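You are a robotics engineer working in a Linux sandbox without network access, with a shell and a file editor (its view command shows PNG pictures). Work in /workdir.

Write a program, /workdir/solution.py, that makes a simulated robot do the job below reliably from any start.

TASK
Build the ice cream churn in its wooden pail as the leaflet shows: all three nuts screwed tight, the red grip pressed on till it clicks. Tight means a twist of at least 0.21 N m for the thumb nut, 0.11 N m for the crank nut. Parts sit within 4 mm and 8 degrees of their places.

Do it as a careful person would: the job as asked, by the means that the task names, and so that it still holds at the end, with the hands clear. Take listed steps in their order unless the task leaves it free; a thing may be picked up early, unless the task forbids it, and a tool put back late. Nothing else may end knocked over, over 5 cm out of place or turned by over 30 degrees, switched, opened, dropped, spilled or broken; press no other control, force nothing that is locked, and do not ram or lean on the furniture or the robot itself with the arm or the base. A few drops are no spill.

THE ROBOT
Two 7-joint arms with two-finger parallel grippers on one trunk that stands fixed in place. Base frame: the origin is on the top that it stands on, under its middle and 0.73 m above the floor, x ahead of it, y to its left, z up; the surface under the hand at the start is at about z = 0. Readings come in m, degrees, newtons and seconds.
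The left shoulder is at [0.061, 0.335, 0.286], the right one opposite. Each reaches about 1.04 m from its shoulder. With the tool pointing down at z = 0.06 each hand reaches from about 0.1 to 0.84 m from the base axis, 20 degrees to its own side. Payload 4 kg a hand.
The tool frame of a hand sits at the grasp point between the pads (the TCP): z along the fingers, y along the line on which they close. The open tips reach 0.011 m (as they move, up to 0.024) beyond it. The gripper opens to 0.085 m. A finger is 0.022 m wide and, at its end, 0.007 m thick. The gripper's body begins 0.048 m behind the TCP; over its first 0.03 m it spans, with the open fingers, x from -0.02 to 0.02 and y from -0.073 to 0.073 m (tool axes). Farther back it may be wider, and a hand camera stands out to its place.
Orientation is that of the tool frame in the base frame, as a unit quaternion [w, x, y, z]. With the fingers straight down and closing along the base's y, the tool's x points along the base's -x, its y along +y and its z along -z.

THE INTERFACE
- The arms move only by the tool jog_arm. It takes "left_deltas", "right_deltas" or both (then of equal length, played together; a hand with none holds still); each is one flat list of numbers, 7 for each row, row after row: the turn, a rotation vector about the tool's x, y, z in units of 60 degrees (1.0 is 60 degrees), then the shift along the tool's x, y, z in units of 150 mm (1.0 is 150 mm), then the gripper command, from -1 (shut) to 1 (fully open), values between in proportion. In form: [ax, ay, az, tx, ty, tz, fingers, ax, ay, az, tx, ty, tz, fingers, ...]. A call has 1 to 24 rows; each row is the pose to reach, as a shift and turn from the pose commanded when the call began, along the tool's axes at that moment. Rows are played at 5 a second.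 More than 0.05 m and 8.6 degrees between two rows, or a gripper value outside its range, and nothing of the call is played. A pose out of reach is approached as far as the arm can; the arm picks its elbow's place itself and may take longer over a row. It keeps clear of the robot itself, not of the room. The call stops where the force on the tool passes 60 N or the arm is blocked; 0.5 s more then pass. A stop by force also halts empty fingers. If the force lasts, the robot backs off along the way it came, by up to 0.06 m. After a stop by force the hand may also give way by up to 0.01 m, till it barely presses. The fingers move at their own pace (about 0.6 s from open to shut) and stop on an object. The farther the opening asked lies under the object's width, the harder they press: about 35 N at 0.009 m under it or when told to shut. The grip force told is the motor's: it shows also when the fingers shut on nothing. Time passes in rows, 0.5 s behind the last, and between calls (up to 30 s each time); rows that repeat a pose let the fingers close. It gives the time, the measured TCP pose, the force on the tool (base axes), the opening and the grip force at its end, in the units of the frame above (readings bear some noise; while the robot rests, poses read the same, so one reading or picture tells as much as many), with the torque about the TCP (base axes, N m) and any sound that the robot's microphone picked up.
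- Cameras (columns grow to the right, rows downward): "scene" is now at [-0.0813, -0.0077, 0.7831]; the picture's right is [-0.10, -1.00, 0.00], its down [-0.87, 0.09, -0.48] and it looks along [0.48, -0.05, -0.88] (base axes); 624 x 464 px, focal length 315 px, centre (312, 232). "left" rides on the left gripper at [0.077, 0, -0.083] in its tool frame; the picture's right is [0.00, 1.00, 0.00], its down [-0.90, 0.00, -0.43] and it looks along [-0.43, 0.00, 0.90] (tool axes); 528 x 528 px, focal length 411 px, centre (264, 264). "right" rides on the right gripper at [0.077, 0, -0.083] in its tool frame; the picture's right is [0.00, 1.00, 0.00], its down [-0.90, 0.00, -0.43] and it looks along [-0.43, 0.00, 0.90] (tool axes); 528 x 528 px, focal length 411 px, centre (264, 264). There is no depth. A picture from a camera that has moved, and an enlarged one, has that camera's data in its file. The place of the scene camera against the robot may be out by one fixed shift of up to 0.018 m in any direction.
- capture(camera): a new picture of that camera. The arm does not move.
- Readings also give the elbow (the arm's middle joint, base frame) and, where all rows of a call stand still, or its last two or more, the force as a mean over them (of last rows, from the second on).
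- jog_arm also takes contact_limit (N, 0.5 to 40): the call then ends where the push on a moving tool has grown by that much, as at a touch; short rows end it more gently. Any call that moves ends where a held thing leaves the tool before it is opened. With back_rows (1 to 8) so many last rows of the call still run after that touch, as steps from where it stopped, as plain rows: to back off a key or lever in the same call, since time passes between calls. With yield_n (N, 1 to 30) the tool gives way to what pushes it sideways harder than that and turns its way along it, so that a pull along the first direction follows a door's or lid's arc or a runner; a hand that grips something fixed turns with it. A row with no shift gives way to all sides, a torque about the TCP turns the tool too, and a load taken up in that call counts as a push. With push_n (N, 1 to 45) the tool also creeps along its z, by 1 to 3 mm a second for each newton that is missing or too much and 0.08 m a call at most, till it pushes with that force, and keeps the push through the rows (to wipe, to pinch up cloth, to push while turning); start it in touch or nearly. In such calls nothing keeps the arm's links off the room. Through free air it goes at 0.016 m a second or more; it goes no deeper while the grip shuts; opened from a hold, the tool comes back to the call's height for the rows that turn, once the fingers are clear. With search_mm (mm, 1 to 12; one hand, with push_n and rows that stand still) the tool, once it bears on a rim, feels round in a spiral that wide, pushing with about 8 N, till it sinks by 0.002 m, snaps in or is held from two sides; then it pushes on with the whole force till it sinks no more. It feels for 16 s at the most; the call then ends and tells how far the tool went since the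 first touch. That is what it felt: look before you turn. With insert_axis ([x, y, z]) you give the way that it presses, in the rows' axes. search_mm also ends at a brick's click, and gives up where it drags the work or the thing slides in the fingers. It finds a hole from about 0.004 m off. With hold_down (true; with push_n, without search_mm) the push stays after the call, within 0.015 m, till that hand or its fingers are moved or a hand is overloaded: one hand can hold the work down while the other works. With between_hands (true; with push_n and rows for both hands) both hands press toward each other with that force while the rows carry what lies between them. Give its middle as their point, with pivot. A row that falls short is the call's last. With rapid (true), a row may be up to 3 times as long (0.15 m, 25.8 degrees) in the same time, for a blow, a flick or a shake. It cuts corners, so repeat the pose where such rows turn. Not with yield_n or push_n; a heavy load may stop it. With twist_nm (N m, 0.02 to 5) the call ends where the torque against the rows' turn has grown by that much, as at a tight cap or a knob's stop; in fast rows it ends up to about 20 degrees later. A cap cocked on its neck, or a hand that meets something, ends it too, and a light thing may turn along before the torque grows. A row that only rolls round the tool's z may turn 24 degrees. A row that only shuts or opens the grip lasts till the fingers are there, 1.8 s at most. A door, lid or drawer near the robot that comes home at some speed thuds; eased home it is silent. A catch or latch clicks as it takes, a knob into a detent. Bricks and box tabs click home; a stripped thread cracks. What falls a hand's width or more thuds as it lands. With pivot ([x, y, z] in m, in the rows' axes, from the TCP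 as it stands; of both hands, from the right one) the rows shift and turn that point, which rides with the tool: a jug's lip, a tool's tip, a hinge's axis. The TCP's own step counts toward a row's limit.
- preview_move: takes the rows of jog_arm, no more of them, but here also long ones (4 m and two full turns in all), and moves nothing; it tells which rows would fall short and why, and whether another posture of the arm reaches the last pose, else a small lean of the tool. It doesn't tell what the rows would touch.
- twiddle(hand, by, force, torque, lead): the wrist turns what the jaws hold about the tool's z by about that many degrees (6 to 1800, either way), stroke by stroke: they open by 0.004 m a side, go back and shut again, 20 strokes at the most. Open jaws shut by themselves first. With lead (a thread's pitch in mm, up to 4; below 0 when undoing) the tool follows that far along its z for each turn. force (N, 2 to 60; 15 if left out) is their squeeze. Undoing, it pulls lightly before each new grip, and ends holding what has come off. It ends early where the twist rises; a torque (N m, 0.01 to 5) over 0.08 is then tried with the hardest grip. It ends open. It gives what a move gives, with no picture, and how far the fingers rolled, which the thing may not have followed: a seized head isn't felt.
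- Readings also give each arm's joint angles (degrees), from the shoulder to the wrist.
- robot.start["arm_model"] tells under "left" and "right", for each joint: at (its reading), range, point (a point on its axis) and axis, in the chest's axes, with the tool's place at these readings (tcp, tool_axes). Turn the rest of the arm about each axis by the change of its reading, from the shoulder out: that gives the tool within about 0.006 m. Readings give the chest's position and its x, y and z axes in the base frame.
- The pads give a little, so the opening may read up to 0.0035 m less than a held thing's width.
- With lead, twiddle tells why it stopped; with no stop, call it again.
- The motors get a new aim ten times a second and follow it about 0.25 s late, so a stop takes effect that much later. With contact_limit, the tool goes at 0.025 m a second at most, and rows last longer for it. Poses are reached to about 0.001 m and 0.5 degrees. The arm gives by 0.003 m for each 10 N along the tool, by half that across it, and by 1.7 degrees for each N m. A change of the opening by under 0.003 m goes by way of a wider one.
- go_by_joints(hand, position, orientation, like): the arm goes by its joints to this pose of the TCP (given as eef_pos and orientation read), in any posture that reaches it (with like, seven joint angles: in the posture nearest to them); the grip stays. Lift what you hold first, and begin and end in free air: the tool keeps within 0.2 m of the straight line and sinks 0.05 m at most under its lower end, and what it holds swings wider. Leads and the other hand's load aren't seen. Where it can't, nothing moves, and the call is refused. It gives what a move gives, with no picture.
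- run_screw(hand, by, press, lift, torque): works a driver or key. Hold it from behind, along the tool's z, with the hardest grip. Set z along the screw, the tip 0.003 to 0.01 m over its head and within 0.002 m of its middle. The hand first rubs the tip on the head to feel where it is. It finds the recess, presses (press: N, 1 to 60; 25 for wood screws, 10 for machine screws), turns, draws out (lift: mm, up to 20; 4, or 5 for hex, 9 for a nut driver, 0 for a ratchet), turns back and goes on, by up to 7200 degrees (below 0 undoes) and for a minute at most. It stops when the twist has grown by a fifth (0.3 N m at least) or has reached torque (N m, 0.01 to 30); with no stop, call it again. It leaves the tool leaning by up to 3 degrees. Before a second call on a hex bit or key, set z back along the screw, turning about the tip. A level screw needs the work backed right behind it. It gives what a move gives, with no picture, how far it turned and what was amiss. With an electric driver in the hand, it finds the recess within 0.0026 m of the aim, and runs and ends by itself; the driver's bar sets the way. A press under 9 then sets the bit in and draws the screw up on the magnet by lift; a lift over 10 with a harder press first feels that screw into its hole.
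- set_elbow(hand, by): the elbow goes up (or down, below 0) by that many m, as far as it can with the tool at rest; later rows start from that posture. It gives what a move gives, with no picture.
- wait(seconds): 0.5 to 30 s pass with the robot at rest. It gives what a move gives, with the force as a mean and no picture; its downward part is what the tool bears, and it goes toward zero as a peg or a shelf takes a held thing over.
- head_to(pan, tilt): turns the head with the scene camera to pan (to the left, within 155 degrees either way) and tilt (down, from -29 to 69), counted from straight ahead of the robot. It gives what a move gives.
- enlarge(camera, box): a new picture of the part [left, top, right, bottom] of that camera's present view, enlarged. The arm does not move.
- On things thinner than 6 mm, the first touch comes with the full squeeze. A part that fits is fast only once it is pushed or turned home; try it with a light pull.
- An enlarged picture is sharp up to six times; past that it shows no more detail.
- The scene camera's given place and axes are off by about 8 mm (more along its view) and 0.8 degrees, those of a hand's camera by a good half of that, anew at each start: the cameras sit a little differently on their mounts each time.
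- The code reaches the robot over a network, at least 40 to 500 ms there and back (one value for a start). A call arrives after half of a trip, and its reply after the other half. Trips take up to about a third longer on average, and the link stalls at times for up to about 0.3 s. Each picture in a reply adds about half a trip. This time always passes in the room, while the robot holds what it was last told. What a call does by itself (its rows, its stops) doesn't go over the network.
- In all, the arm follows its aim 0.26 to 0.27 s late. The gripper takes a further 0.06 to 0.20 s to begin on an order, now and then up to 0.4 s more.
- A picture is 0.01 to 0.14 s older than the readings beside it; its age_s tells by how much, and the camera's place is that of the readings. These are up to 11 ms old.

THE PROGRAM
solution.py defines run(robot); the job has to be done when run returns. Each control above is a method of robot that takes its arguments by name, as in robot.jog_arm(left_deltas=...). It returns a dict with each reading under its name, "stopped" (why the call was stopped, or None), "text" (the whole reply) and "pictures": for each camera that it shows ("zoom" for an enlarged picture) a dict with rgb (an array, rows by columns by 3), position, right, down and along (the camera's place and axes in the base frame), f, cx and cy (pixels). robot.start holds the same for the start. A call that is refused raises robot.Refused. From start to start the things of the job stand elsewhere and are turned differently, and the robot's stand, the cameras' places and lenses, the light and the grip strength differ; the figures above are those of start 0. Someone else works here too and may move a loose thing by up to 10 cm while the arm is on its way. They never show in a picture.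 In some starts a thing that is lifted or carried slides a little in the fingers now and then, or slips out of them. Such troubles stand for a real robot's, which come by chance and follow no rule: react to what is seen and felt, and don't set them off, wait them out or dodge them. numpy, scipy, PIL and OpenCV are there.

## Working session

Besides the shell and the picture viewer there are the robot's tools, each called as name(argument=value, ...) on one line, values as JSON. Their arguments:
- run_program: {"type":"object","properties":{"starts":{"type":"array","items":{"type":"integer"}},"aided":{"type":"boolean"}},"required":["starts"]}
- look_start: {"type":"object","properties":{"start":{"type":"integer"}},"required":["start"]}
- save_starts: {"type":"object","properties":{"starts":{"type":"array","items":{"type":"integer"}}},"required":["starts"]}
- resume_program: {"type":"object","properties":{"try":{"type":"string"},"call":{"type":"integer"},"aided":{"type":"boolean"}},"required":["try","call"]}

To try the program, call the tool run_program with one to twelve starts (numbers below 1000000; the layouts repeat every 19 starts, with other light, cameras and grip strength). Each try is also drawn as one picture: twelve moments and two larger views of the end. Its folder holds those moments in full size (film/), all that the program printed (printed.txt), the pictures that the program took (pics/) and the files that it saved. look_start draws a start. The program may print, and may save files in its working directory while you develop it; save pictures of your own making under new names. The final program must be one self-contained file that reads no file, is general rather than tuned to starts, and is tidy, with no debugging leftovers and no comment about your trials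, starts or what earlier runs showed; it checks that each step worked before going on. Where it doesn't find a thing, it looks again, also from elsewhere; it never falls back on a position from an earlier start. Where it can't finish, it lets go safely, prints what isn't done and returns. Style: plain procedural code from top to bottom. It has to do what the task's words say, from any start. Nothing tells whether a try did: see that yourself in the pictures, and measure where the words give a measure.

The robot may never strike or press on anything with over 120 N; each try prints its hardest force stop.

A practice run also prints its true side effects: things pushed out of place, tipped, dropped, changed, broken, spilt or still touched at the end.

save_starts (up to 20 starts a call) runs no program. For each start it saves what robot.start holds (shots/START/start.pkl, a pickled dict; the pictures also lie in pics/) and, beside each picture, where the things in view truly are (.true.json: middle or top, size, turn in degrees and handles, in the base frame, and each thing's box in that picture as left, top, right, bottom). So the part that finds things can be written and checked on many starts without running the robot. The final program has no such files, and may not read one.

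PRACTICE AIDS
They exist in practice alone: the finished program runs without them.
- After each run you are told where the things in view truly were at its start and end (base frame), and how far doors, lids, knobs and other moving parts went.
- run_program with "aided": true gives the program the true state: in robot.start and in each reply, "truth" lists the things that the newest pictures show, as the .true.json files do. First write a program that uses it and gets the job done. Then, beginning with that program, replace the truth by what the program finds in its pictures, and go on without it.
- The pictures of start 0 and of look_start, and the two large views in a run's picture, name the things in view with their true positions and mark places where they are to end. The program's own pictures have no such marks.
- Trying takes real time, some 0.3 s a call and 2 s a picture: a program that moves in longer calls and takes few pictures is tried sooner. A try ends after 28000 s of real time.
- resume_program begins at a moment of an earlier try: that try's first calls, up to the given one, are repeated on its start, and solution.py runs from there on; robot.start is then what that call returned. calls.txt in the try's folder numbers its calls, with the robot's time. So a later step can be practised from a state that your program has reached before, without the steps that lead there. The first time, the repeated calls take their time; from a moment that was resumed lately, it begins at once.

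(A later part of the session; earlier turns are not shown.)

```bash
cd /workdir; cat src/d_fit.py src/e_robot.py
```

```text
# ---------------------------------------------------------------- fitting a shape to the edges in pictures

CLEAR_EDGE = 0.02


def project(view, points):
    """Pixel places and depths of points; a pixel's middle is at a whole number."""
    p = (np.asarray(points, float) - view["pose"][:3, 3]) @ view["pose"][:3, :3]
    depth = np.maximum(p[..., 2], 1e-3)
    return p[..., :2] / depth[..., None] * view["f"] + view["centre"], p[..., 2]


def rays_of(view, pixels):
    p = (np.asarray(pixels, float) - view["centre"]) / view["f"]
    return np.concatenate([p, np.ones(p.shape[:-1] + (1,))], axis=-1) @ view["pose"][:3, :3].T


def on_level(view, pixels, height):
    """Where the rays through the pixels meet a level plane."""
    eye, ray = view["pose"][:3, 3], rays_of(view, pixels)
    return eye + ray * ((height - eye[2]) / np.minimum(ray[..., 2:], -1e-3))


def in_frame(view, pixels, border=2):
    h, w = view["rgb"].shape[:2]
    return (pixels >= border).all(-1) & (pixels[..., 0] < w - 1 - border) & (pixels[..., 1] < h - 1 - border)


def sample(image, pixels):
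    flat = np.ascontiguousarray(pixels, np.float32).reshape(-1, 2)
    padded = np.pad(flat, ((0, 1024 - len(flat) % 1024), (0, 0))).reshape(-1, 1024, 2)
    out = cv2.remap(image, padded, None, cv2.INTER_LINEAR, borderMode=cv2.BORDER_REPLICATE)
    return out.reshape((-1,) + image.shape[2:])[:len(flat)].reshape(pixels.shape[:-1] + image.shape[2:])


def smooth(view, blur):
    """The picture with its dark tones lifted, blurred by about that many pixels."""
    blur = float(min((0.7, 1.2, 2.0, 3.5, 6.0), key=lambda b: abs(np.log(b / blur))))
    if blur not in view["cache"]:
        view["cache"][blur] = cv2.GaussianBlur(np.sqrt(view["rgb"].astype(np.float32) / 255 + 0.02), (0, 0), blur)
    return view["cache"][blur], blur


def unhidden(view, points, blockers):
    """Which points are in the picture and behind neither the fingers nor one of the blockers."""
    pixels, depth = project(view, points)
    keep = in_frame(view, pixels) & (depth > 0.02)
    for solids, T in list(blockers) + view["fingers"]:
        if keep.any():
            back = inverse(T)
            keep[keep] = ~hidden_by(solids, apply(back, points[keep]), apply(back, view["pose"][:3, 3]), 0.0005)
    return keep


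def visible_edges(view, solids, T, blockers, spacing, along=None):
    """Edge points in the shape's own frame that this view can see, and their directions; with along, only that way."""
    eye = apply(inverse(T), view["pose"][:3, 3])
    points, tangents = edges_of(solids, eye, spacing)
    keep = ~hidden_by(solids, points, eye) & unhidden(view, apply(T, points), blockers)
    if along is not None:
        keep &= np.abs(tangents @ T[:3, :3].T @ along) > 0.6
    return points[keep], tangents[keep]


def edge_normals(view, T, points, tangents):
    pixels, depth = project(view, apply(T, points))
    along = project(view, apply(T, points + 1e-4 * tangents))[0] - pixels
    along /= np.maximum(norm(along), 1e-9)[:, None]
    return pixels, np.c_[-along[:, 1], along[:, 0]], depth / view["f"]


def find_edges(view, pixels, normals, reach):
    """The nearest clear edge across each point, within reach pixels: its offset and its strength."""
    image, blur = smooth(view, max(reach / 6, 0.4 * view["zoom"], 0.7))
    step = max(0.5, reach / 12)
    count = int(np.ceil(reach / step)) + 1
    offsets = np.arange(-count - 1, count + 2) * step
    across = pixels[:, None] + offsets[None, :, None] * normals[:, None]
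    along = np.c_[normals[:, 1], -normals[:, 0]][:, None] * 1.5 * blur
    profile = sum(sample(image, across + k * along) for k in (-1, 0, 1)) / 3
    slope = norm(profile[:, 2:] - profile[:, :-2]) / (2 * step) * (blur + 0.5)
    inner, offsets = slope[:, 1:-1], offsets[2:-2]
    peaks = np.where((inner >= slope[:, :-2]) & (inner > slope[:, 2:]), inner, 0)
    best = np.argmax(np.sqrt(peaks) * np.exp(-(offsets / reach) ** 2), axis=1)
    rows = np.arange(len(pixels))
    a, b, c = slope[rows, best], slope[rows, best + 1], slope[rows, best + 2]
    return offsets[best] + step * np.clip(0.5 * (a - c) / np.minimum(a - 2 * b + c, -1e-9), -1, 1), peaks[rows, best]


def edge_misses(view, T, points, tangents, reach):
    """For each edge point: how far off the picture's edge is, the spread allowed, its weight, and the way across."""
    pixels, normals, size = edge_normals(view, T, points, tangents)
    span = max(reach / np.median(size), 1.5)
    offset, strength = find_edges(view, pixels, normals, span)
    across = np.c_[normals, -(normals * (pixels - view["centre"])).sum(1) / view["f"]] @ view["pose"][:3, :3].T
    return np.c_[offset * size, 0.4 * span * size, np.minimum(strength / CLEAR_EDGE, 1) ** 2], across


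def slopes_in(frame, places, across):
    """How the places move across their edges for a shift along and a turn about each axis of the frame."""
    local = across @ frame[:3, :3]
    return np.c_[local, np.cross(apply(inverse(frame), places), local)]


def robust_step(slopes, misses, spread, moved):
    """The change that best removes the misses, paying no heed to stray edges; and the share that it suits."""
    miss, scale, weight = misses.T
    change = np.zeros(len(spread))
    for k in range(8):
        w = weight / scale ** 2 / (1 + ((miss - slopes @ change) / scale / (3 if k < 2 else 1)) ** 2) ** 2 / 4
        change = np.linalg.solve(slopes.T @ (slopes * w[:, None]) + np.diag(spread ** -2.0),
                                 slopes.T @ (w * miss) - moved / spread ** 2)
    return change, float(np.mean(np.sqrt(weight) * (np.abs(miss - slopes @ change) < 2 * scale)))


def fit(views, solids, T, free, reaches, blockers=(), spacing=0.002, frame=None, along=None):
    """Moves the shape till its edges lie on those in the pictures.

    free gives the expected error of T along and about the axes of frame, or the shape's own (0 where it is known).
    Returns the pose and the share of the visible edge points that an edge in the picture bears out.
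    """
    axes = np.flatnonzero(free)
    frame = T if frame is None else frame
    offset, moved, support = inverse(frame) @ T, np.zeros(6), 0.0
    for reach in reaches:
        seen = [(view, *visible_edges(view, solids, T, blockers, spacing, along)) for view in views]
        seen = [entry for entry in seen if len(entry[1]) >= 6]
        if not seen:
            return T, 0.0
        for _ in range(2):
            found = [edge_misses(view, T, points, tangents, reach) for view, points, tangents in seen]
            misses, across = (np.vstack(column) for column in zip(*found))
            slopes = slopes_in(frame @ twist(moved), apply(T, np.vstack([points for _, points, _ in seen])), across)
            change, support = robust_step(slopes[:, axes], misses, np.array(free, float)[axes], moved[axes])
            moved[axes] += change
            T = frame @ twist(moved) @ offset
    return T, support


# ---------------------------------------------------------------- the robot

HANDS = ("right", "left")
FULL_GAP = 0.0854
POINTING_DOWN = pose(pitch=180)
CAMERA_MOUNT = pose((0.0771, 0, -0.0836), pitch=-25.5) @ pose(yaw=90)
TRUNK = [drum(0, 0, 104, 0, 90), box(-18, 0, 190, 54, 85, 127)]
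POLE = np.array([[-0.244 * (z - 0.09), 0, z, 0.02 if z < 0.72 else 0.11] for z in np.arange(0.1, 0.85, 0.03)])

rig = {}
world = {}


class Trouble(Exception):
    """A step did not work; the caller may look again and repeat it."""


def call(name, **arguments):
    try:
        reply = getattr(rig["robot"], name)(**arguments)
    except rig["robot"].Refused as refusal:
        raise Trouble(f"{name} was refused: {refusal}")
    if "left_eef_pos" in reply:
        rig["now"] = reply
    world["clicked"] |= "snap" in reply["text"]
    trace(name, arguments, reply)  #DBG
    return reply


def reading(hand, name):
    return np.array(rig["now"][hand + "_" + name], float)


def read_pose(hand):
    w, x, y, z = reading(hand, "orientation")
    T = pose(reading(hand, "eef_pos"))
    T[:3, :3] = Rotation.from_quat([x, y, z, w]).as_matrix()
    return T


def tool(hand):
    """The tool's pose, as the hand's camera last bore it out."""
    return read_pose(hand) @ rig["trim"][hand]


def gap_of(hand):
    return float(reading(hand, "finger_gap"))


def blend(A, B, share):
    """The pose that share of the way from A to B."""
    spin = Rotation.from_matrix(A[:3, :3].T @ B[:3, :3]).as_rotvec()
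    return shifted(A @ twist(np.r_[0, 0, 0, spin * share]), (B - A)[:3, 3] * share)


def aim_of(hand):
    """The pose that the arm is told to hold. Each move ends a little off it, so one reading counts in part."""
    told, seen = rig["aim"][hand], tool(hand)
    if told is None or apart(told, seen) > 0.002 or turn_between(told, seen) > 1:
        return seen
    return blend(told, seen, 0.4)


def jog(hand, targets, gap=None, step=0.045, turn=8.0, rest=0, **options):
    """Moves the tool in straight lines through the poses; gap is the opening asked of the fingers."""
    if gap is not None:
        rig["gap"][hand] = gap
    fingers = float(np.clip(2 * rig["gap"][hand] / FULL_GAP - 1, -1, 1))
    origin = last = aim_of(hand)
    way = []
    for target in targets:
        count = max(1, int(np.ceil(apart(last, target) / step)), int(np.ceil(turn_between(last, target) / turn)))
        way += [blend(last, target, k / count) for k in range(1, count + 1)]
        last = target
    way += [last] * rest
    while True:
        rows = [inverse(origin) @ T for T in way[:24]]
        flat = [float(v) for T in rows for v in
                (*Rotation.from_matrix(T[:3, :3]).as_rotvec(degrees=True) / 60, *T[:3, 3] / 0.15, fingers)]
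        reply = call("jog_arm", **{hand + "_deltas": np.round(flat, 6).tolist()}, **options)
        if len(way) <= 24 or reply["stopped"]:
            break
        origin, way = way[23], way[24:]
    if targets:
        rig["aim"][hand] = None if reply["stopped"] or {"push_n", "yield_n"} & set(options) else last
    return reply


def set_fingers(hand, gap):
    return jog(hand, [], gap, rest=1)


def learn_arms(start):
    chest = np.array(start["chest position"])
    rig["arm"] = {}
    for hand in HANDS:
        model = start["arm_model"][hand]
        points = np.array(model["point"]) + chest
        shoulder = np.r_[points[0, :2], points[1, 2]]
        rig["arm"][hand] = dict(shoulder=shoulder, sense=np.sign(model["axis"][0][2]), limits=np.array(model["range"]),
                                lengths=norm(np.diff([points[1], points[3], points[5], model["tcp"] + chest], axis=0)))


def about(axis, angle):
    c, s = np.cos(np.radians(angle)), np.sin(np.radians(angle))
    return np.array([[c, -s, 0], [s, c, 0], [0, 0, 1]] if axis == "z" else [[c, 0, s], [0, 1, 0], [-s, 0, c]])


def zyz_angles(R):
    """The turns about z, y and z that make up R, with the last kept within a quarter turn."""
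    last = wrap(np.degrees(np.arctan2(R[2, 1], -R[2, 0])), 180) if np.hypot(R[2, 0], R[2, 1]) > 1e-6 else 0.0
    R = R @ about("z", -last)
    return np.degrees(np.arctan2(-R[0, 1], R[1, 1])), np.degrees(np.arctan2(-R[2, 0], R[2, 2])), last


def forward(hand, q):
    """The tool's pose and the places of shoulder, elbow and wrist at these joint angles."""
    arm = rig["arm"][hand]
    k = arm["sense"]
    R, joints = about("z", k * q[0]), [arm["shoulder"]]
    for length, bend, roll in zip(arm["lengths"], q[1::2], q[2::2]):
        R = R @ about("y", bend) @ about("z", -k * roll)
        joints.append(joints[-1] + length * R[:, 2])
    T = np.eye(4)
    T[:3, :3], T[:3, 3] = R @ about("z", 180), joints[3]
    return T, np.array(joints[:3])


def joints_for(hand, T, swivel=0.0):
    """Joint angles that reach T with the elbow up, swung out by swivel; None if there are none."""
    arm = rig["arm"][hand]
    upper, fore, wrist_to_tcp = arm["lengths"]
    line = T[:3, 3] - wrist_to_tcp * T[:3, 2] - arm["shoulder"]
    span = norm(line)
    if not upper - fore < span < upper + fore:
        return None
    bend = np.degrees(np.arccos((span ** 2 - upper ** 2 - fore ** 2) / (2 * upper * fore)))
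    lift = np.degrees(np.arccos((span ** 2 + upper ** 2 - fore ** 2) / (2 * upper * span)))
    R = (about("z", bearing(line)) @ about("y", np.degrees(np.arccos(line[2] / span))) @ about("z", swivel)
         @ about("y", -lift))
    a1, a2, a3 = zyz_angles(R)
    a7, a6, a5 = zyz_angles(((R @ about("y", bend)).T @ T[:3, :3] @ about("z", 180)).T)
    k = arm["sense"]
    return np.array([k * a1, a2, -k * a3, bend, k * a5, -a6, k * a7])


def joint_room(hand, q):
    """How many degrees the tightest joint is from the end of its travel."""
    limits = rig["arm"][hand]["limits"] + np.array([[0, 0]] * 3 + [[10, 2.5]] + [[0, 0]] * 3)
    return float(min((q - limits[:, 0]).min(), (limits[:, 1] - q).min()))


def arm_balls(hand, q):
    """Balls (x, y, z, radius) that cover the upper arm, the forearm and the wrist."""
    T, (shoulder, elbow, wrist) = forward(hand, q)
    links = ((shoulder, elbow, 9, 0.06), (elbow, wrist, 8, 0.052), (wrist, T[:3, 3] - 0.24 * T[:3, 2], 2, 0.045))
    return np.vstack([np.c_[np.linspace(a, b, n), np.full(n, r)] for a, b, n, r in links])


def column_of(hand):
    x, y, z = rig["arm"][hand]["shoulder"] * 1000
    return [drum(x, y, 98, 0, z), drum(x, y, 120, z - 55, z + 50)]


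def other(hand):
    return HANDS[1 - HANDS.index(hand)]


# ---------------------------------------------------------------- pictures


def camera_pose(picture):
    u, _, vt = np.linalg.svd(np.c_[picture["right"], picture["down"], picture["along"]])
    T = pose(picture["position"])
    T[:3, :3] = u @ vt
    return T


def take(camera, window=None):
    """A new picture, or an enlarged part of one, with its camera's true pose."""
    if window is None:
        picture = call("capture", camera=camera)["pictures"][camera]
    else:
        picture = call("enlarge", camera=camera, box=[int(v) for v in window])["pictures"]["zoom"]
    given = camera_pose(picture)
    view = dict(camera=camera, rgb=np.asarray(picture["rgb"], np.uint8), given=given, pose=given @ rig["mount"][camera],
                f=picture["f"], centre=np.array([picture["cx"], picture["cy"]]) - 0.5, cache={}, fingers=[],
                zoom=picture["f"] / rig["lens"][camera]["f"])
    if camera in HANDS:
        view["tool"] = given @ inverse(CAMERA_MOUNT)
        view["fingers"] = [(hand_solids(gap_of(camera))[:9], view["tool"])]
        rig["trim"][camera] = inverse(read_pose(camera)) @ view["tool"]
        if rig["held"][camera]:
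            rig["held"][camera]["T"] = view["tool"] @ rig["held"][camera]["in_hand"]
    keep_view(view)  #DBG
    return view


def eye_of(hand, T):
    """The view, without a picture, that the hand's camera has with the tool at T."""
    return dict(rig["lens"][hand], pose=T @ CAMERA_MOUNT @ rig["mount"][hand], fingers=[])


def take_close(hand, points):
    """A picture of the hand's camera, enlarged as far as it keeps these points in."""
    eye = eye_of(hand, tool(hand))
    pixels = project(eye, points)[0]
    full = eye["rgb"].shape[0]
    low, high = np.clip(pixels.min(0) - 6, 0, full), np.clip(pixels.max(0) + 6, 0, full)
    size = int(max((high - low).max(), full / 4))
    if size > 0.85 * full:
        return take(hand)
    corner = np.clip((low + high - size) // 2, 0, full - size)
    return take(hand, [*corner, *(corner + size)])


def connect(robot):
    start = robot.start
    rig.clear()
    rig.update(robot=robot, now=start, gap={}, aim=dict.fromkeys(HANDS), trim={}, mount={}, lens={}, held={},
               grey={}, dice=np.random.default_rng(0))
    world.update(things=[], views=[], clicked=False)
    for camera, picture in start["pictures"].items():
        rig["lens"][camera] = dict(f=picture["f"], centre=np.array([picture["cx"], picture["cy"]]) - 0.5,
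                                   rgb=np.asarray(picture["rgb"]))
        rig["mount"][camera] = np.eye(4)
    for hand in HANDS:
        rig["gap"][hand], rig["trim"][hand], rig["held"][hand] = FULL_GAP, np.eye(4), None
    learn_arms(start)
```

```bash
cd /workdir; cat src/f_move.py src/g_search.py
```

```text
# ---------------------------------------------------------------- keeping clear of things


def skin_of(solids, spacing=0.004):
    """Points along all edges of the solids, with further rings up the round ones."""
    whole = [dict(s, show="tbsh" if s.get("bore") else "tbs") for s in solids if s["z1"] > s["z0"]]
    rings = [dict(s, z1=z, show="t") for s in whole if s["kind"] == "drum" for z in np.arange(s["z0"], s["z1"], 0.012)[1:]]
    return edges_of(whole + rings, np.array([9.0, 0, 0]), spacing)[0]


def new_thing(kind, T, state="loose", solids=None):
    skin = skin_of(solids, 0.1) if solids else skin_of(SHAPES[kind])
    solids = solids or SHAPES[kind]
    middle = (skin.min(0) + skin.max(0)) / 2
    return dict(kind=kind, T=T, state=state, on=None, solids=solids, skin=skin, middle=middle,
                size=norm(skin - middle).max())


def set_pose(thing, T):
    """Gives the thing a new pose, and takes along all that sits on it."""
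    for rider in world["things"]:
        if rider["on"] is thing:
            set_pose(rider, T @ inverse(thing["T"]) @ rider["T"])
    thing["T"] = T


def things(kind=None, state=None):
    return [t for t in world["things"] if kind in (None, t["kind"]) and state in (None, t["state"])]


def middle_of(thing):
    return apply(thing["T"], thing["middle"])


def standing(*but):
    """All things that stand in a known place, but for those named."""
    return [t for t in world["things"] if t["state"] not in ("held", "lost") and not any(t is b for b in but)]


def hand_shape(gap):
    key = round(gap, 3)
    if key not in rig.setdefault("shapes", {}):
        solids = hand_solids(key)
        rig["shapes"][key] = solids, np.vstack([skin_of(solids[:4], 0.005), skin_of(solids[4:], 0.014)])
    return rig["shapes"][key]


def room_of(solids, skin, T, others, limit):
    """How far a shape at T stays from the other things, up to limit."""
    points = apply(T, skin)
    low, high = points.min(0) - limit, points.max(0) + limit
    room, near = limit, [np.zeros((0, 3))]
    for thing in others:
        middle = middle_of(thing)
        if norm(np.clip(middle, low, high) - middle) < thing["size"]:
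            close = points[norm(points - middle) < thing["size"] + limit]
            if len(close):
                room = min(room, distance_to(thing["solids"], apply(inverse(thing["T"]), close)).min())
                near.append(apply(thing["T"], thing["skin"]))
    near = np.vstack(near)
    near = near[((near > low) & (near < high)).all(1)]
    return min(room, distance_to(solids, apply(inverse(T), near)).min()) if len(near) else room


def hand_room(T, gap, others, limit=0.02):
    solids, skin = hand_shape(gap)
    return min(room_of(solids, skin, T, others, limit), apply(T, skin)[:, 2].min() + 0.004)


def balls_of(hand, q):
    """Balls (x, y, z, radius) that cover the arm with its hand."""
    grip = apply(forward(hand, q)[0], [(0, 0, -0.02), (0.02, 0, -0.09), (0.02, 0, -0.16)])
    return np.vstack([arm_balls(hand, q), np.c_[grip, (0.06, 0.085, 0.075)]])


def between(a, b):
    return (norm(a[:, None, :3] - b[:, :3]) - a[:, 3:] - b[:, 3]).min()


def arm_room(hand, q, gap):
    """How far the arm and its hand stay from the robot's fixed parts and each other, and the arm from all things."""
    balls, T = arm_balls(hand, q), forward(hand, q)[0]
    skin = apply(T, hand_shape(gap)[1][::3])
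    skin = np.c_[skin, np.zeros(len(skin))]
    whole = np.vstack([balls, skin])
    rooms = [between(whole, POLE), between(skin, balls[:7]), distance_to(column_of(hand), skin).min(),
             (distance_to(TRUNK + column_of(other(hand)), whole) - whole[:, 3]).min(), balls[2:, 2].min() - 0.06]
    rooms += [(distance_to(t["solids"], apply(inverse(t["T"]), balls[2:, :3])) - balls[2:, 3]).min()
              for t in standing() if t["size"] > 0.06]
    return min(rooms)


def posture_for(hand, poses, gap):
    """The easiest swivel of the elbow with which the arm takes all these poses, and its cost; or None."""
    for swivel in (0, -25, 25, -50, 50):
        qs = [joints_for(hand, T, swivel) for T in poses]
        if any(q is None for q in qs):
            return None
        slack = min(joint_room(hand, q) for q in qs)
        if slack > 4 and np.ptp(qs, axis=0)[:6].max() < 90 and np.ptp(qs, axis=0)[6] < 200:
            room = min(arm_room(hand, q, gap) for q in qs)
            if room > 0.012:
                return swivel, abs(swivel) / 20 + max(0, 20 - slack) / 6 + max(0, 0.05 - room) * 60
    return None


# ---------------------------------------------------------------- going from place to place

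FOLDED = (0.19, 0.44)


def rooms_at(hand, q):
    """The tool's place at these joint angles, and how far arm, hand and load then stay from all else."""
    held, others, T = rig["held"][hand], standing(), forward(hand, q)[0]
    gap, far_arm = max(gap_of(hand), rig["gap"][hand]), balls_of(other(hand), reading(other(hand), "joint angles"))
    rooms = [arm_room(hand, q, gap) + 0.008, hand_room(T, gap, others), between(balls_of(hand, q), far_arm) + 0.008]
    if held:
        at = T @ held["in_hand"]
        load = apply(at, held["skin"][::3])
        rooms += [room_of(held["solids"], held["skin"], at, others, 0.02), load[:, 2].min(),
                  distance_to(TRUNK + column_of("left") + column_of("right"), load).min()]
    return T[:3, 3], np.array(rooms)


def sweep_is_clear(hand, a, b, ends):
    """Whether all stays clear while the joints run evenly from a to b. Near a tight end less room will do."""
    count = 2 + int(np.abs(b - a)[:6].max() / 2.5 + abs(b - a)[6] / 10)
    for k in sorted(range(1, count + 1), key=lambda k: -(k & -k)):
        place, rooms = rooms_at(hand, a + (b - a) * k / count)
        least = np.min([tight - 0.002 + 0.1 * norm(place - end) for end, tight in ends], axis=0)
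        if (rooms < np.minimum(least, 0.015)).any():
            return False
    return True


def folded_pose(hand, direction, radius=FOLDED[0], height=FOLDED[1], roll=0.0):
    x, y, _ = rig["arm"][hand]["shoulder"]
    T = pose((x, y, height), direction) @ pose((radius, 0, 0))
    return T @ pose(yaw=180 + roll) @ POINTING_DOWN


def ways_off(hand, q):
    """Postures that lead away from q: straight up, then drawn in, then at random with growing strides."""
    T, dice = forward(hand, q)[0], rig["dice"]
    for height in (0.06, 0.14, 0.24):
        yield joints_for(hand, raised(T, height))
    for radius in (0.3, FOLDED[0]):
        yield joints_for(hand, folded_pose(hand, bearing(T[:3, 3] - rig["arm"][hand]["shoulder"]), radius))
    for stride in np.linspace(0.2, 1, 150):
        spread = stride * np.array([0.15, 0.15, 0.08, 0.4, 0.4, 1.0])
        yield joints_for(hand, raised(shifted(twist(np.r_[0, 0, 0, dice.normal(0, spread[3:])]) @ shifted(T, -T[:3, 3]),
                                              T[:3, 3] + dice.normal(0, spread[:3])), 0.15 * stride))


def route_to(hand, T, swivel=0, patience=5):
    """Joint angles to pass through on a clear way to T, found by growing a tree of postures from each end."""
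    here, goal = reading(hand, "joint angles"), joints_for(hand, T, swivel)
    if goal is None:
        return None
    ends, trees = [rooms_at(hand, here), rooms_at(hand, goal)], ([[here]], [[goal]])
    if sweep_is_clear(hand, here, goal, ends):
        return [here, goal]

    def join(tree, q):
        nearest = sorted(tree, key=lambda way: np.abs(way[-1] - q)[:6].max() + 20 * len(way))[:4]
        return next((way for way in nearest if sweep_is_clear(hand, way[-1], q, ends)), None)

    for pair in itertools.islice(zip(ways_off(hand, here), ways_off(hand, goal)), patience):
        for side, q in enumerate(pair):
            branch = q is not None and joint_room(hand, q) > 4 and join(trees[side], q)
            if branch:
                trees[side].append(branch + [q])
                rest = join(trees[1 - side], q)
                if rest:
                    return (branch + [q] + rest[::-1])[::1 - 2 * side]
    return None


def travel(hand, T, swivel=0):
    """Takes the hand through free air to T and leaves the arm in its usual posture."""
    stops = route_to(hand, T, swivel, 150)
    if stops is None:
        raise Trouble(f"no clear way for the {hand} hand")
    for a, b in zip(stops, stops[1:]):
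        for q in np.linspace(a, b, 2 + int(np.abs(b - a)[:6].max() / 75))[1:]:
            rig["aim"][hand] = P = forward(hand, q)[0]
            x, y, z, w = Rotation.from_matrix(P[:3, :3]).as_quat()
            reply = call("go_by_joints", hand=hand, position=P[:3, 3].tolist(), orientation=[w, x, y, z], like=q.tolist())
            if np.abs(reading(hand, "joint angles") - q).max() > 8: say("leg", hand, q.round(), reading(hand, "joint angles").round())  #DBG
            if reply["stopped"]:
                raise Trouble(f"the {hand} arm was stopped on its way: {reply['stopped']}")
# ---------------------------------------------------------------- finding things in pictures
# Colours are (hue, its tolerance, least and most saturation, least and most brightness) against the table's grey.

CELL = 0.0015
WOOD, GREEN, BRASS = (29, 8, 0.25, 1, 0.85, 9), (137, 11, 0.15, 1, 0.25, 9), (58, 22, 0.12, 1, 0.55, 9)
COLOURS = {
    "pail": (29, 8, 0.25, 1, 0.3, 9), "holder": WOOD, "rack": WOOD, "bridge": GREEN, "crank": GREEN, "thumb nut": BRASS, "bush": BRASS,
    "slat": (21, 7, 0.45, 1, 0.3, 9), "pack": (215, 14, 0.25, 1, 0.25, 9), "mould": (93, 14, 0.3, 1, 0.2, 9),
    "grip": (0, 12, 0.3, 1, 0.25, 9), "crank nut": (0, 180, 0, 0.3, 0, 0.68), "can": (0, 180, 0, 0.16, 0.25, 9),
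    "lid": (0, 180, 0, 0.16, 1, 9), "dasher": (0, 180, 0, 0.16, 0.8, 9), "table": (0, 180, 0, 0.1, 0.35, 9)}
SYMMETRY = {"pail": 180, "pack": 180, "dasher": 180, "holder": 180, "slat": 180, "bridge": 180, "rack": 180, "crank": 360}
PARTS = {"pail": 1, "pack": 6, "can": 1, "dasher": 1, "slat": 2, "lid": 1, "bridge": 1, "thumb nut": 2, "bush": 1,
         "crank": 1, "crank nut": 1, "grip": 1}
HOLDER_SLOTS = (pose((0, -0.02, 0.008)), pose((0, 0.02, 0.008)))
COUNTS = dict(PARTS, holder=1, rack=1, mould=6)
NEIGHBOURS = ("rack", "mould")


def learn_grey(views, places):
    """Takes the usual colour at these places on the table as the camera's grey."""
    seen = [sample(view["rgb"], project(view, places[unhidden(view, places, ())])[0]) for view in views]
    rig["grey"][views[0]["camera"]] = np.median(np.vstack(seen), axis=0)


def colour_mask(view, kind):
    if "hsv" not in view["cache"]:
        balanced = cv2.GaussianBlur(view["rgb"].astype(np.float32), (0, 0), 0.6) / rig["grey"][view["camera"]]
        view["cache"]["hsv"] = cv2.cvtColor(balanced.astype(np.float32), cv2.COLOR_RGB2HSV)
    h, s, v = cv2.split(view["cache"]["hsv"])
    hue, tolerance, s0, s1, v0, v1 = COLOURS[kind]
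    mask = (np.abs(wrap(h - hue)) <= tolerance) & (s >= s0) & (s <= s1) & (v >= v0) & (v <= v1)
    if COLOURS[kind] is BRASS:
        mask |= (view["rgb"][..., :2] > 240).all(-1) & (v > 1.15)
    return mask.astype(np.float32)


def open_mask(view, others=()):
    """1 where the picture shows the room; 0 at its border, on the fingers and on these things."""
    mask = np.pad(np.ones(np.array(view["rgb"].shape[:2]) - 8, np.float32), 4)
    for solids, T, margin in [(*finger, 12) for finger in view["fingers"]] + [(t["solids"], t["T"], 2) for t in others]:
        for solid in solids:
            pixels, depth = project(view, apply(T, corners_of(solid)))
            if (depth > 0.01).any():
                outline = cv2.convexHull(np.clip(pixels[depth > 0.01], -2e4, 2e4).astype(np.int32))
                cv2.polylines(cv2.fillConvexPoly(mask, outline, 0), [outline], True, 0, margin)
    return mask


def laid_flat(views, area, height, layer_of):
    """The mean over the views of a layer made from each, as if all they show lay at this height."""
    low, high = area
    size = tuple(np.ceil((high - low) / CELL).astype(int))
    total, count = 0.0, np.full(size[::-1] + (1,), 1e-3, np.float32)
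    for view in views:
        K = np.array([[view["f"], 0, view["centre"][0]], [0, view["f"], view["centre"][1]], [0, 0, 1]])
        H = K @ inverse(view["pose"])[:3] @ [[CELL, 0, low[0]], [0, CELL, low[1]], [0, 0, height], [0, 0, 1]]

        def flat(image):
            return cv2.warpPerspective(image, H, size, flags=cv2.WARP_INVERSE_MAP | cv2.INTER_LINEAR)

        weight = flat(view["open"])[..., None]
        total = total + weight * layer_of(view, flat, (view["pose"][2, 3] - height) / view["f"])
        count += weight
    return total / count


def edge_layer(view, flat, pixel_size):
    """The direction of the edges as a doubled angle, near length 1 where they are clear."""
    image = flat(smooth(view, 0.6 * CELL / pixel_size)[0])
    gx, gy = cv2.Sobel(image, -1, 1, 0, scale=1 / 8), cv2.Sobel(image, -1, 0, 1, scale=1 / 8)
    xx, yy, xy = (cv2.transform(product, np.ones((1, 3))) for product in (gx * gx, gy * gy, gx * gy))
    return np.dstack([yy - xx, -2 * xy]) / (xx + yy + 0.025 ** 2)[..., None]


@functools.cache
def inner_points(kind):
    """Points well inside the shape."""
    skin = skin_of(SHAPES[kind], 0.02)
    points = np.random.default_rng(0).uniform(skin.min(0), skin.max(0), (20000, 3))
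    return points[distance_to(SHAPES[kind], points) < -0.0012][:300]


def candidates(kind, rest, views, area, cache, count):
    """The poses at which the colour and the edges seen from above fit the kind best."""
    solids, low = SHAPES[kind], area[0]
    inner = apply(rest, inner_points(kind))
    level = np.median(inner[:, 2])
    inner = inner[np.argsort(np.abs(inner[:, 2] - level))[:40], :2]
    colour = laid_flat(views, area, level, lambda view, flat, _: flat(colour_mask(view, kind))[..., None])[..., 0]
    eye = apply(inverse(rest), 9 * UP)
    points, tangents = edges_of(solids, eye, 0.002)
    keep = ~hidden_by(solids, points + 0.0005 * eye / 9, eye, 0.0002)
    points, tangents = apply(rest, points), tangents @ rest[:3, :3].T
    keep &= np.abs(tangents[:, 2]) < 0.5
    points, tangents = (a[keep][::1 + keep.sum() // 90] for a in (points, tangents))
    heights = np.round(points[:, 2] / 0.004) * 0.004
    period = SYMMETRY.get(kind, 1) if tilt_of(rest) % 179 < 1 else 360
    yaws = np.arange(0, period, np.clip(np.degrees(0.004 / norm(points[:, :2]).max()), 2.5, 10))
    turns = [about("z", yaw)[:2, :2] for yaw in yaws]
    ring = np.vstack([inner @ R.T for R in turns] + [-inner]) / CELL
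    kernel = np.histogram2d(ring[:, 1], ring[:, 0], 181, [[-90.5, 90.5]] * 2)[0].astype(np.float32)
    likely = cv2.filter2D(colour, -1, kernel / kernel.sum(), borderType=cv2.BORDER_CONSTANT)[::2, ::2]
    cells = np.argwhere(likely > max(0.45 * likely.max(), 0.03))[:, ::-1] * 2
    if not len(cells):
        return []

    def gather(layer, offsets):
        at = np.clip(cells[:, None] + np.round(offsets / CELL).astype(int), 0, np.array(colour.shape[::-1]) - 1)
        return layer[at[..., 1], at[..., 0]]

    scores = np.zeros((len(yaws), len(cells)))
    for height in np.unique(heights):
        if height not in cache:
            cache[height] = cv2.GaussianBlur(laid_flat(views, area, height, edge_layer), (0, 0), 0.8)
        for k, R in enumerate(turns):
            along = tangents[heights == height, :2] @ R.T
            doubled = np.c_[along[:, 0] ** 2 - along[:, 1] ** 2, 2 * along[:, 0] * along[:, 1]]
            scores[k] += np.einsum("cpk,pk->c", gather(cache[height], points[heights == height, :2] @ R.T), doubled)
    scores = scores / len(points) * [gather(colour, inner @ R.T).mean(1) for R in turns]
    best, found = scores.max(0), []
    while len(found) < count and best.max() > 0.03:
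        k = best.argmax()
        found.append((best[k], pose((*(low + cells[k] * CELL), 0), yaws[scores[:, k].argmax()]) @ rest))
        best[norm(cells - cells[k]) * CELL < 0.02] = 0
    return found


def colour_share(kind, points, views, blockers):
    """The share of the points that have the kind's colour, and in how many views a point is seen."""
    shares = []
    for view in views:
        seen = points[unhidden(view, points, blockers)]
        shares += list(sample(colour_mask(view, kind), project(view, seen)[0])) if len(seen) else []
    return (float(np.mean(shares)) if shares else 0.0), len(shares) / len(points)


def best_turn(kind, solids, views, T, blockers):
    """T turned about its own z to where the pictures have the colour and the edges of these solids of the kind."""
    yaws, scores = np.arange(0, SYMMETRY[kind], 3), []
    inner = inner_points(kind)[distance_to(solids, inner_points(kind)) < 0]
    for yaw in yaws:
        turned, hits = T @ pose(yaw=yaw), [np.zeros(20)]
        for view in views:
            points, tangents = visible_edges(view, solids, turned, blockers, 0.005)
            if len(points):
                miss, scale, weight = edge_misses(view, turned, points, tangents, 0.004)[0].T
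                hits.append(weight * np.exp(-(miss / scale) ** 2 / 2))
        scores.append(np.concatenate(hits).mean() * (0.1 + colour_share(kind, apply(turned, inner), views, blockers)[0]))
    TEST['turns'] = np.c_[yaws, scores]  #DBG
    return T @ pose(yaw=yaws[np.argmax(scores)])


def overlaps(kind, T, others):
    body = apply(T, inner_points(kind))
    return any((distance_to(t["solids"], apply(inverse(t["T"]), body)) < 0).mean() > 0.15 for t in others)


def fit_level(thing, views, T, reaches, spacing=0.002):
    """Fits the thing's place and yaw, starting from T. Returns the pose and its support."""
    spins = thing["kind"] in SYMMETRY or tilt_of(T) % 175 > 5
    free = (2 * reaches[0], 2 * reaches[0], 0, 0, 0, spins * 2 * reaches[0] / thing["size"])
    return fit(views, thing["solids"], T, free, reaches, blockers_but(thing), spacing, pose(apply(T, thing["middle"])))


def fit_freely(thing, views, T, reaches, spacing=0.002):
    free = (2 * reaches[0],) * 3 + (2 * reaches[0] / thing["size"],) * 3
    return fit(views, thing["solids"], T, free, reaches, blockers_but(thing), spacing, pose(apply(T, thing["middle"])))


def area_round(views, centre, radius):
    """The square to search; it also marks in each view what the known things leave open."""
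    for view in views:
        view["open"] = open_mask(view, [t for t in standing() if t["kind"] != "wall"])
    return np.array([centre[:2] - radius, centre[:2] + radius])


def upright_ones(kind, views, area, cache):
    """The poses, with their support, in which the views show a thing of this kind upright on the work table."""
    blockers, found = blockers_but(), []
    for _, T in candidates(kind, np.eye(4), views, area, cache, COUNTS[kind] + 2):
        if overlaps(kind, T, standing()):
            continue
        if kind == "pail":
            T = fit(views, PAIL[:3], T, (0.02, 0.02, 0, 0, 0, 0), (0.005, 0.003), blockers, 0.005)[0]
            T = best_turn(kind, PAIL[3:], views, T, blockers + [(PAIL[:1], T)])
        T, support = fit_level(new_thing(kind, T), views, T, (0.005, 0.003, 0.002), 0.003)
        colour, seen = colour_share(kind, apply(T, inner_points(kind)[:80]), views, blockers)
        with_it = blockers + [(SHAPES[kind], T)]
        if kind == "holder":
            colour = max(colour_share("slat", apply(T @ slot, inner_points("slat")[:40]), views, with_it)[0]
                         for slot in HOLDER_SLOTS)
        around = lattice(T[:3, 3], 0.05 + norm(inner_points(kind)[:, :2]).max(), 0.02, 0)
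        table = colour_share("table", around, views, with_it)[0]
        TEST.setdefault('props', []).append((kind, T, _, support, colour, seen, table))  #DBG
        least_seen, least_colour = (0.3, 0.4) if kind in NEIGHBOURS else (0.9, 0.5)
        if seen > least_seen and colour > least_colour and table > 0.5:
            found.append((support, kind, T))
    return found


def find(kinds, views, centre, radius):
    """Adds to the known things those of these kinds that the views show upright near the centre."""
    area, cache = area_round(views, centre, radius), {}
    found = [entry for kind in kinds if len(things(kind)) < COUNTS[kind]
             for entry in upright_ones(kind, views, area, cache)]
    for support, kind, T in sorted(found, key=lambda entry: -entry[0]):
        wanted = len(things(kind)) < COUNTS[kind] and support > (0.62 if kind in NEIGHBOURS else 0.77)
        if wanted and not overlaps(kind, T, standing()):
            world["things"].append(new_thing(kind, T, "loose" if kind in PARTS else "fixed"))


def find_all(views, centre, radius):
    small = ("crank", "thumb nut", "bush", "crank nut", "grip")
    for kinds in (("pail", "can", "lid", "bridge"), ("pack", "dasher", "holder") + NEIGHBOURS, small):
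        find(kinds, views, centre, radius)
    for holder in things("holder") if not things("slat") else ():
        world["things"] += [dict(new_thing("slat", holder["T"] @ slot), on=holder) for slot in HOLDER_SLOTS]


# ---------------------------------------------------------------- finding a part that lies anyhow


@functools.cache
def rests_of(kind):
    """The poses in which the kind lies still on a table, the upright one first."""
    faces = ConvexHull(np.vstack([corners_of(s) for s in SHAPES[kind]])).equations
    middle, rests = inner_points(kind).mean(0) * (kind == "crank", 0, 1), {}
    for down, height in [(-UP, middle[2])] + sorted(zip(faces[:, :3], -faces @ np.r_[middle, 1]), key=lambda f: f[1]):
        foot, (x, y, z) = middle + height * down, down
        side = down if kind == "crank" else (x * x, x * y, z) if kind in SYMMETRY else (z,)
        if (faces @ np.r_[foot, 1]).max() < 1e-5:
            spin = pose(yaw=bearing(down) if abs(z) < 0.999 else 0)
            rest = pose(pitch=np.degrees(np.arccos(np.clip(-z, -1, 1)))) @ inverse(spin) @ pose(-foot)
            rests.setdefault(tuple(np.round(np.array(side) * 5) + 0.0), rest if kind in SYMMETRY else rest @ spin)
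    return list(rests.values())


def colour_volume(kind, views, low, high, step):
    """For a grid of places: above 0 where the views show the kind's colour and no known thing accounts for it."""
    places = np.stack(np.meshgrid(*(np.arange(a, b, step) for a, b in zip(low, high)), indexing="ij"), -1)
    flat, alike = places.reshape(-1, 3), [t for t in standing() if COLOURS.get(t["kind"]) == COLOURS[kind]]
    votes = []
    for view in views:
        pixels, depth = project(view, flat)
        colour = colour_mask(view, kind)
        picture = colour * open_mask(view, alike) - 2 * (1 - colour) * open_mask(view)
        votes.append(sample(picture, pixels) * in_frame(view, pixels) * (depth > 0.02))
    likely = np.flatnonzero((np.array(votes) > 0.5).any(0))
    blockers = [(t["solids"], t["T"]) for t in standing()
                if norm(np.clip(middle_of(t), low, high) - middle_of(t)) < t["size"] + 0.1]
    volume = np.full(len(flat), -1.0)
    if len(likely):
        seen = np.array([unhidden(view, flat[likely], blockers) for view in views])
        volume[likely] = np.maximum((np.array(votes)[:, likely] * seen).sum(0) / (seen.sum(0) + 1), -1)
    return volume.reshape(places.shape[:3])


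def poses_by_colour(part, views, centre, radius):
    """Various poses in which the part fills the largest patch of its colour that the views agree on."""
    kind, size, dice = part["kind"], part["size"], rig["dice"]
    low, step = np.r_[centre[:2] - radius, 0.002], 0.006
    volume = colour_volume(kind, views, low, np.r_[centre[:2] + radius, 0.25], step)
    volume = gaussian_filter(np.maximum(volume - 0.55, 0), size / 3 / step, mode="constant")
    if volume.max() <= 0:
        return []
    spot = low + step * np.array(np.unravel_index(volume.argmax(), volume.shape))
    low, step = np.maximum(spot - 1.5 * size - 0.01, (-9, -9, 0)), size / 16
    volume = colour_volume(kind, views, low, spot + 1.5 * size + 0.01, step)
    volume = gaussian_filter(np.pad(volume, 1, constant_values=-1), 0.7)
    inner, count = inner_points(kind)[:70] - part["middle"], 1200
    turns, middles, scores = Rotation.random(count, 0), np.tile(spot, (count, 1)), np.full(count, -9.0)
    for stride in np.geomspace(0.5, 0.04, 50):
        new_turns = Rotation.from_rotvec(dice.normal(0, 0.6 * stride, (count, 3))) * turns
        new_middles = middles + dice.normal(0, 0.4 * stride * size, (count, 3))
        cells = (inner @ new_turns.as_matrix().transpose(0, 2, 1) + new_middles[:, None] - low) / step + 1.5
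        new_scores = volume[tuple(np.clip(cells.astype(int), 0, np.array(volume.shape) - 1).T)].mean(0)
        better = new_scores > scores
        turns = Rotation.from_quat(np.where(better[:, None], new_turns.as_quat(), turns.as_quat()))
        middles[better], scores[better] = new_middles[better], new_scores[better]
    poses, marks = [], []
    for k in np.argsort(-scores)[:400]:
        T = twist(np.r_[middles[k], turns[k].as_rotvec()]) @ pose(-part["middle"])
        mark = np.r_[middles[k] / size, T[:3, 2], np.outer(T[:3, 0], T[:3, 0]).ravel() * (kind in SYMMETRY)]
        if len(poses) < 14 and all(norm(mark - old) > 0.3 for old in marks):
            poses.append(T)
            marks.append(mark)
    return poses


def best_pose(kind, views, centre, radius, places):
    """The pose that best suits the views: on the table, in or near one of the places, or wherever its colour is.

    Returns a score up to 1 and the pose.
    """
    part, dice = new_thing(kind, np.eye(4)), rig["dice"]
    area, cache, others = area_round(views, centre, radius), {}, standing()
    places = [T for T in places if norm(T[:2, 3] - centre[:2]) < radius + part["size"]]
    starts = [(fit_level, T) for rest in rests_of(kind) for _, T in candidates(kind, rest, views, area, cache, 2)]
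    starts += [(fit_level, T) for T in places]
    if kind not in ("can", "lid", "dasher"):
        starts += [(fit_freely, T) for T in poses_by_colour(part, views, centre, radius)]
    else:
        starts += [(fit_freely, raised(T, height) @ twist(dice.normal(0, (0.005,) * 3 + (0.1, 0.1, 0.5))))
                   for T in places for height in np.linspace(0, 0.1, 30)]
    best = 0.0, None
    for fitting, T in starts:
        T, support = fitting(part, views, T, (0.006, 0.003, 0.002, 0.0012), max(0.002, part["size"] / 20))
        colour, seen = colour_share(kind, apply(T, inner_points(kind)[:80]), views, blockers_but())
        score = support * min(1, colour + 0.25) * min(1, 0.4 + seen) - 0.04 * (fitting is fit_freely)
        TEST.setdefault('props', []).append((round(score, 2), fitting.__name__, show(T), round(support, 2), round(colour, 2), round(seen, 2)))  #DBG
        if score > best[0] and apply(T, part["skin"])[:, 2].min() > -0.003 and not overlaps(kind, T, others):
            best = score, T
    return best
```

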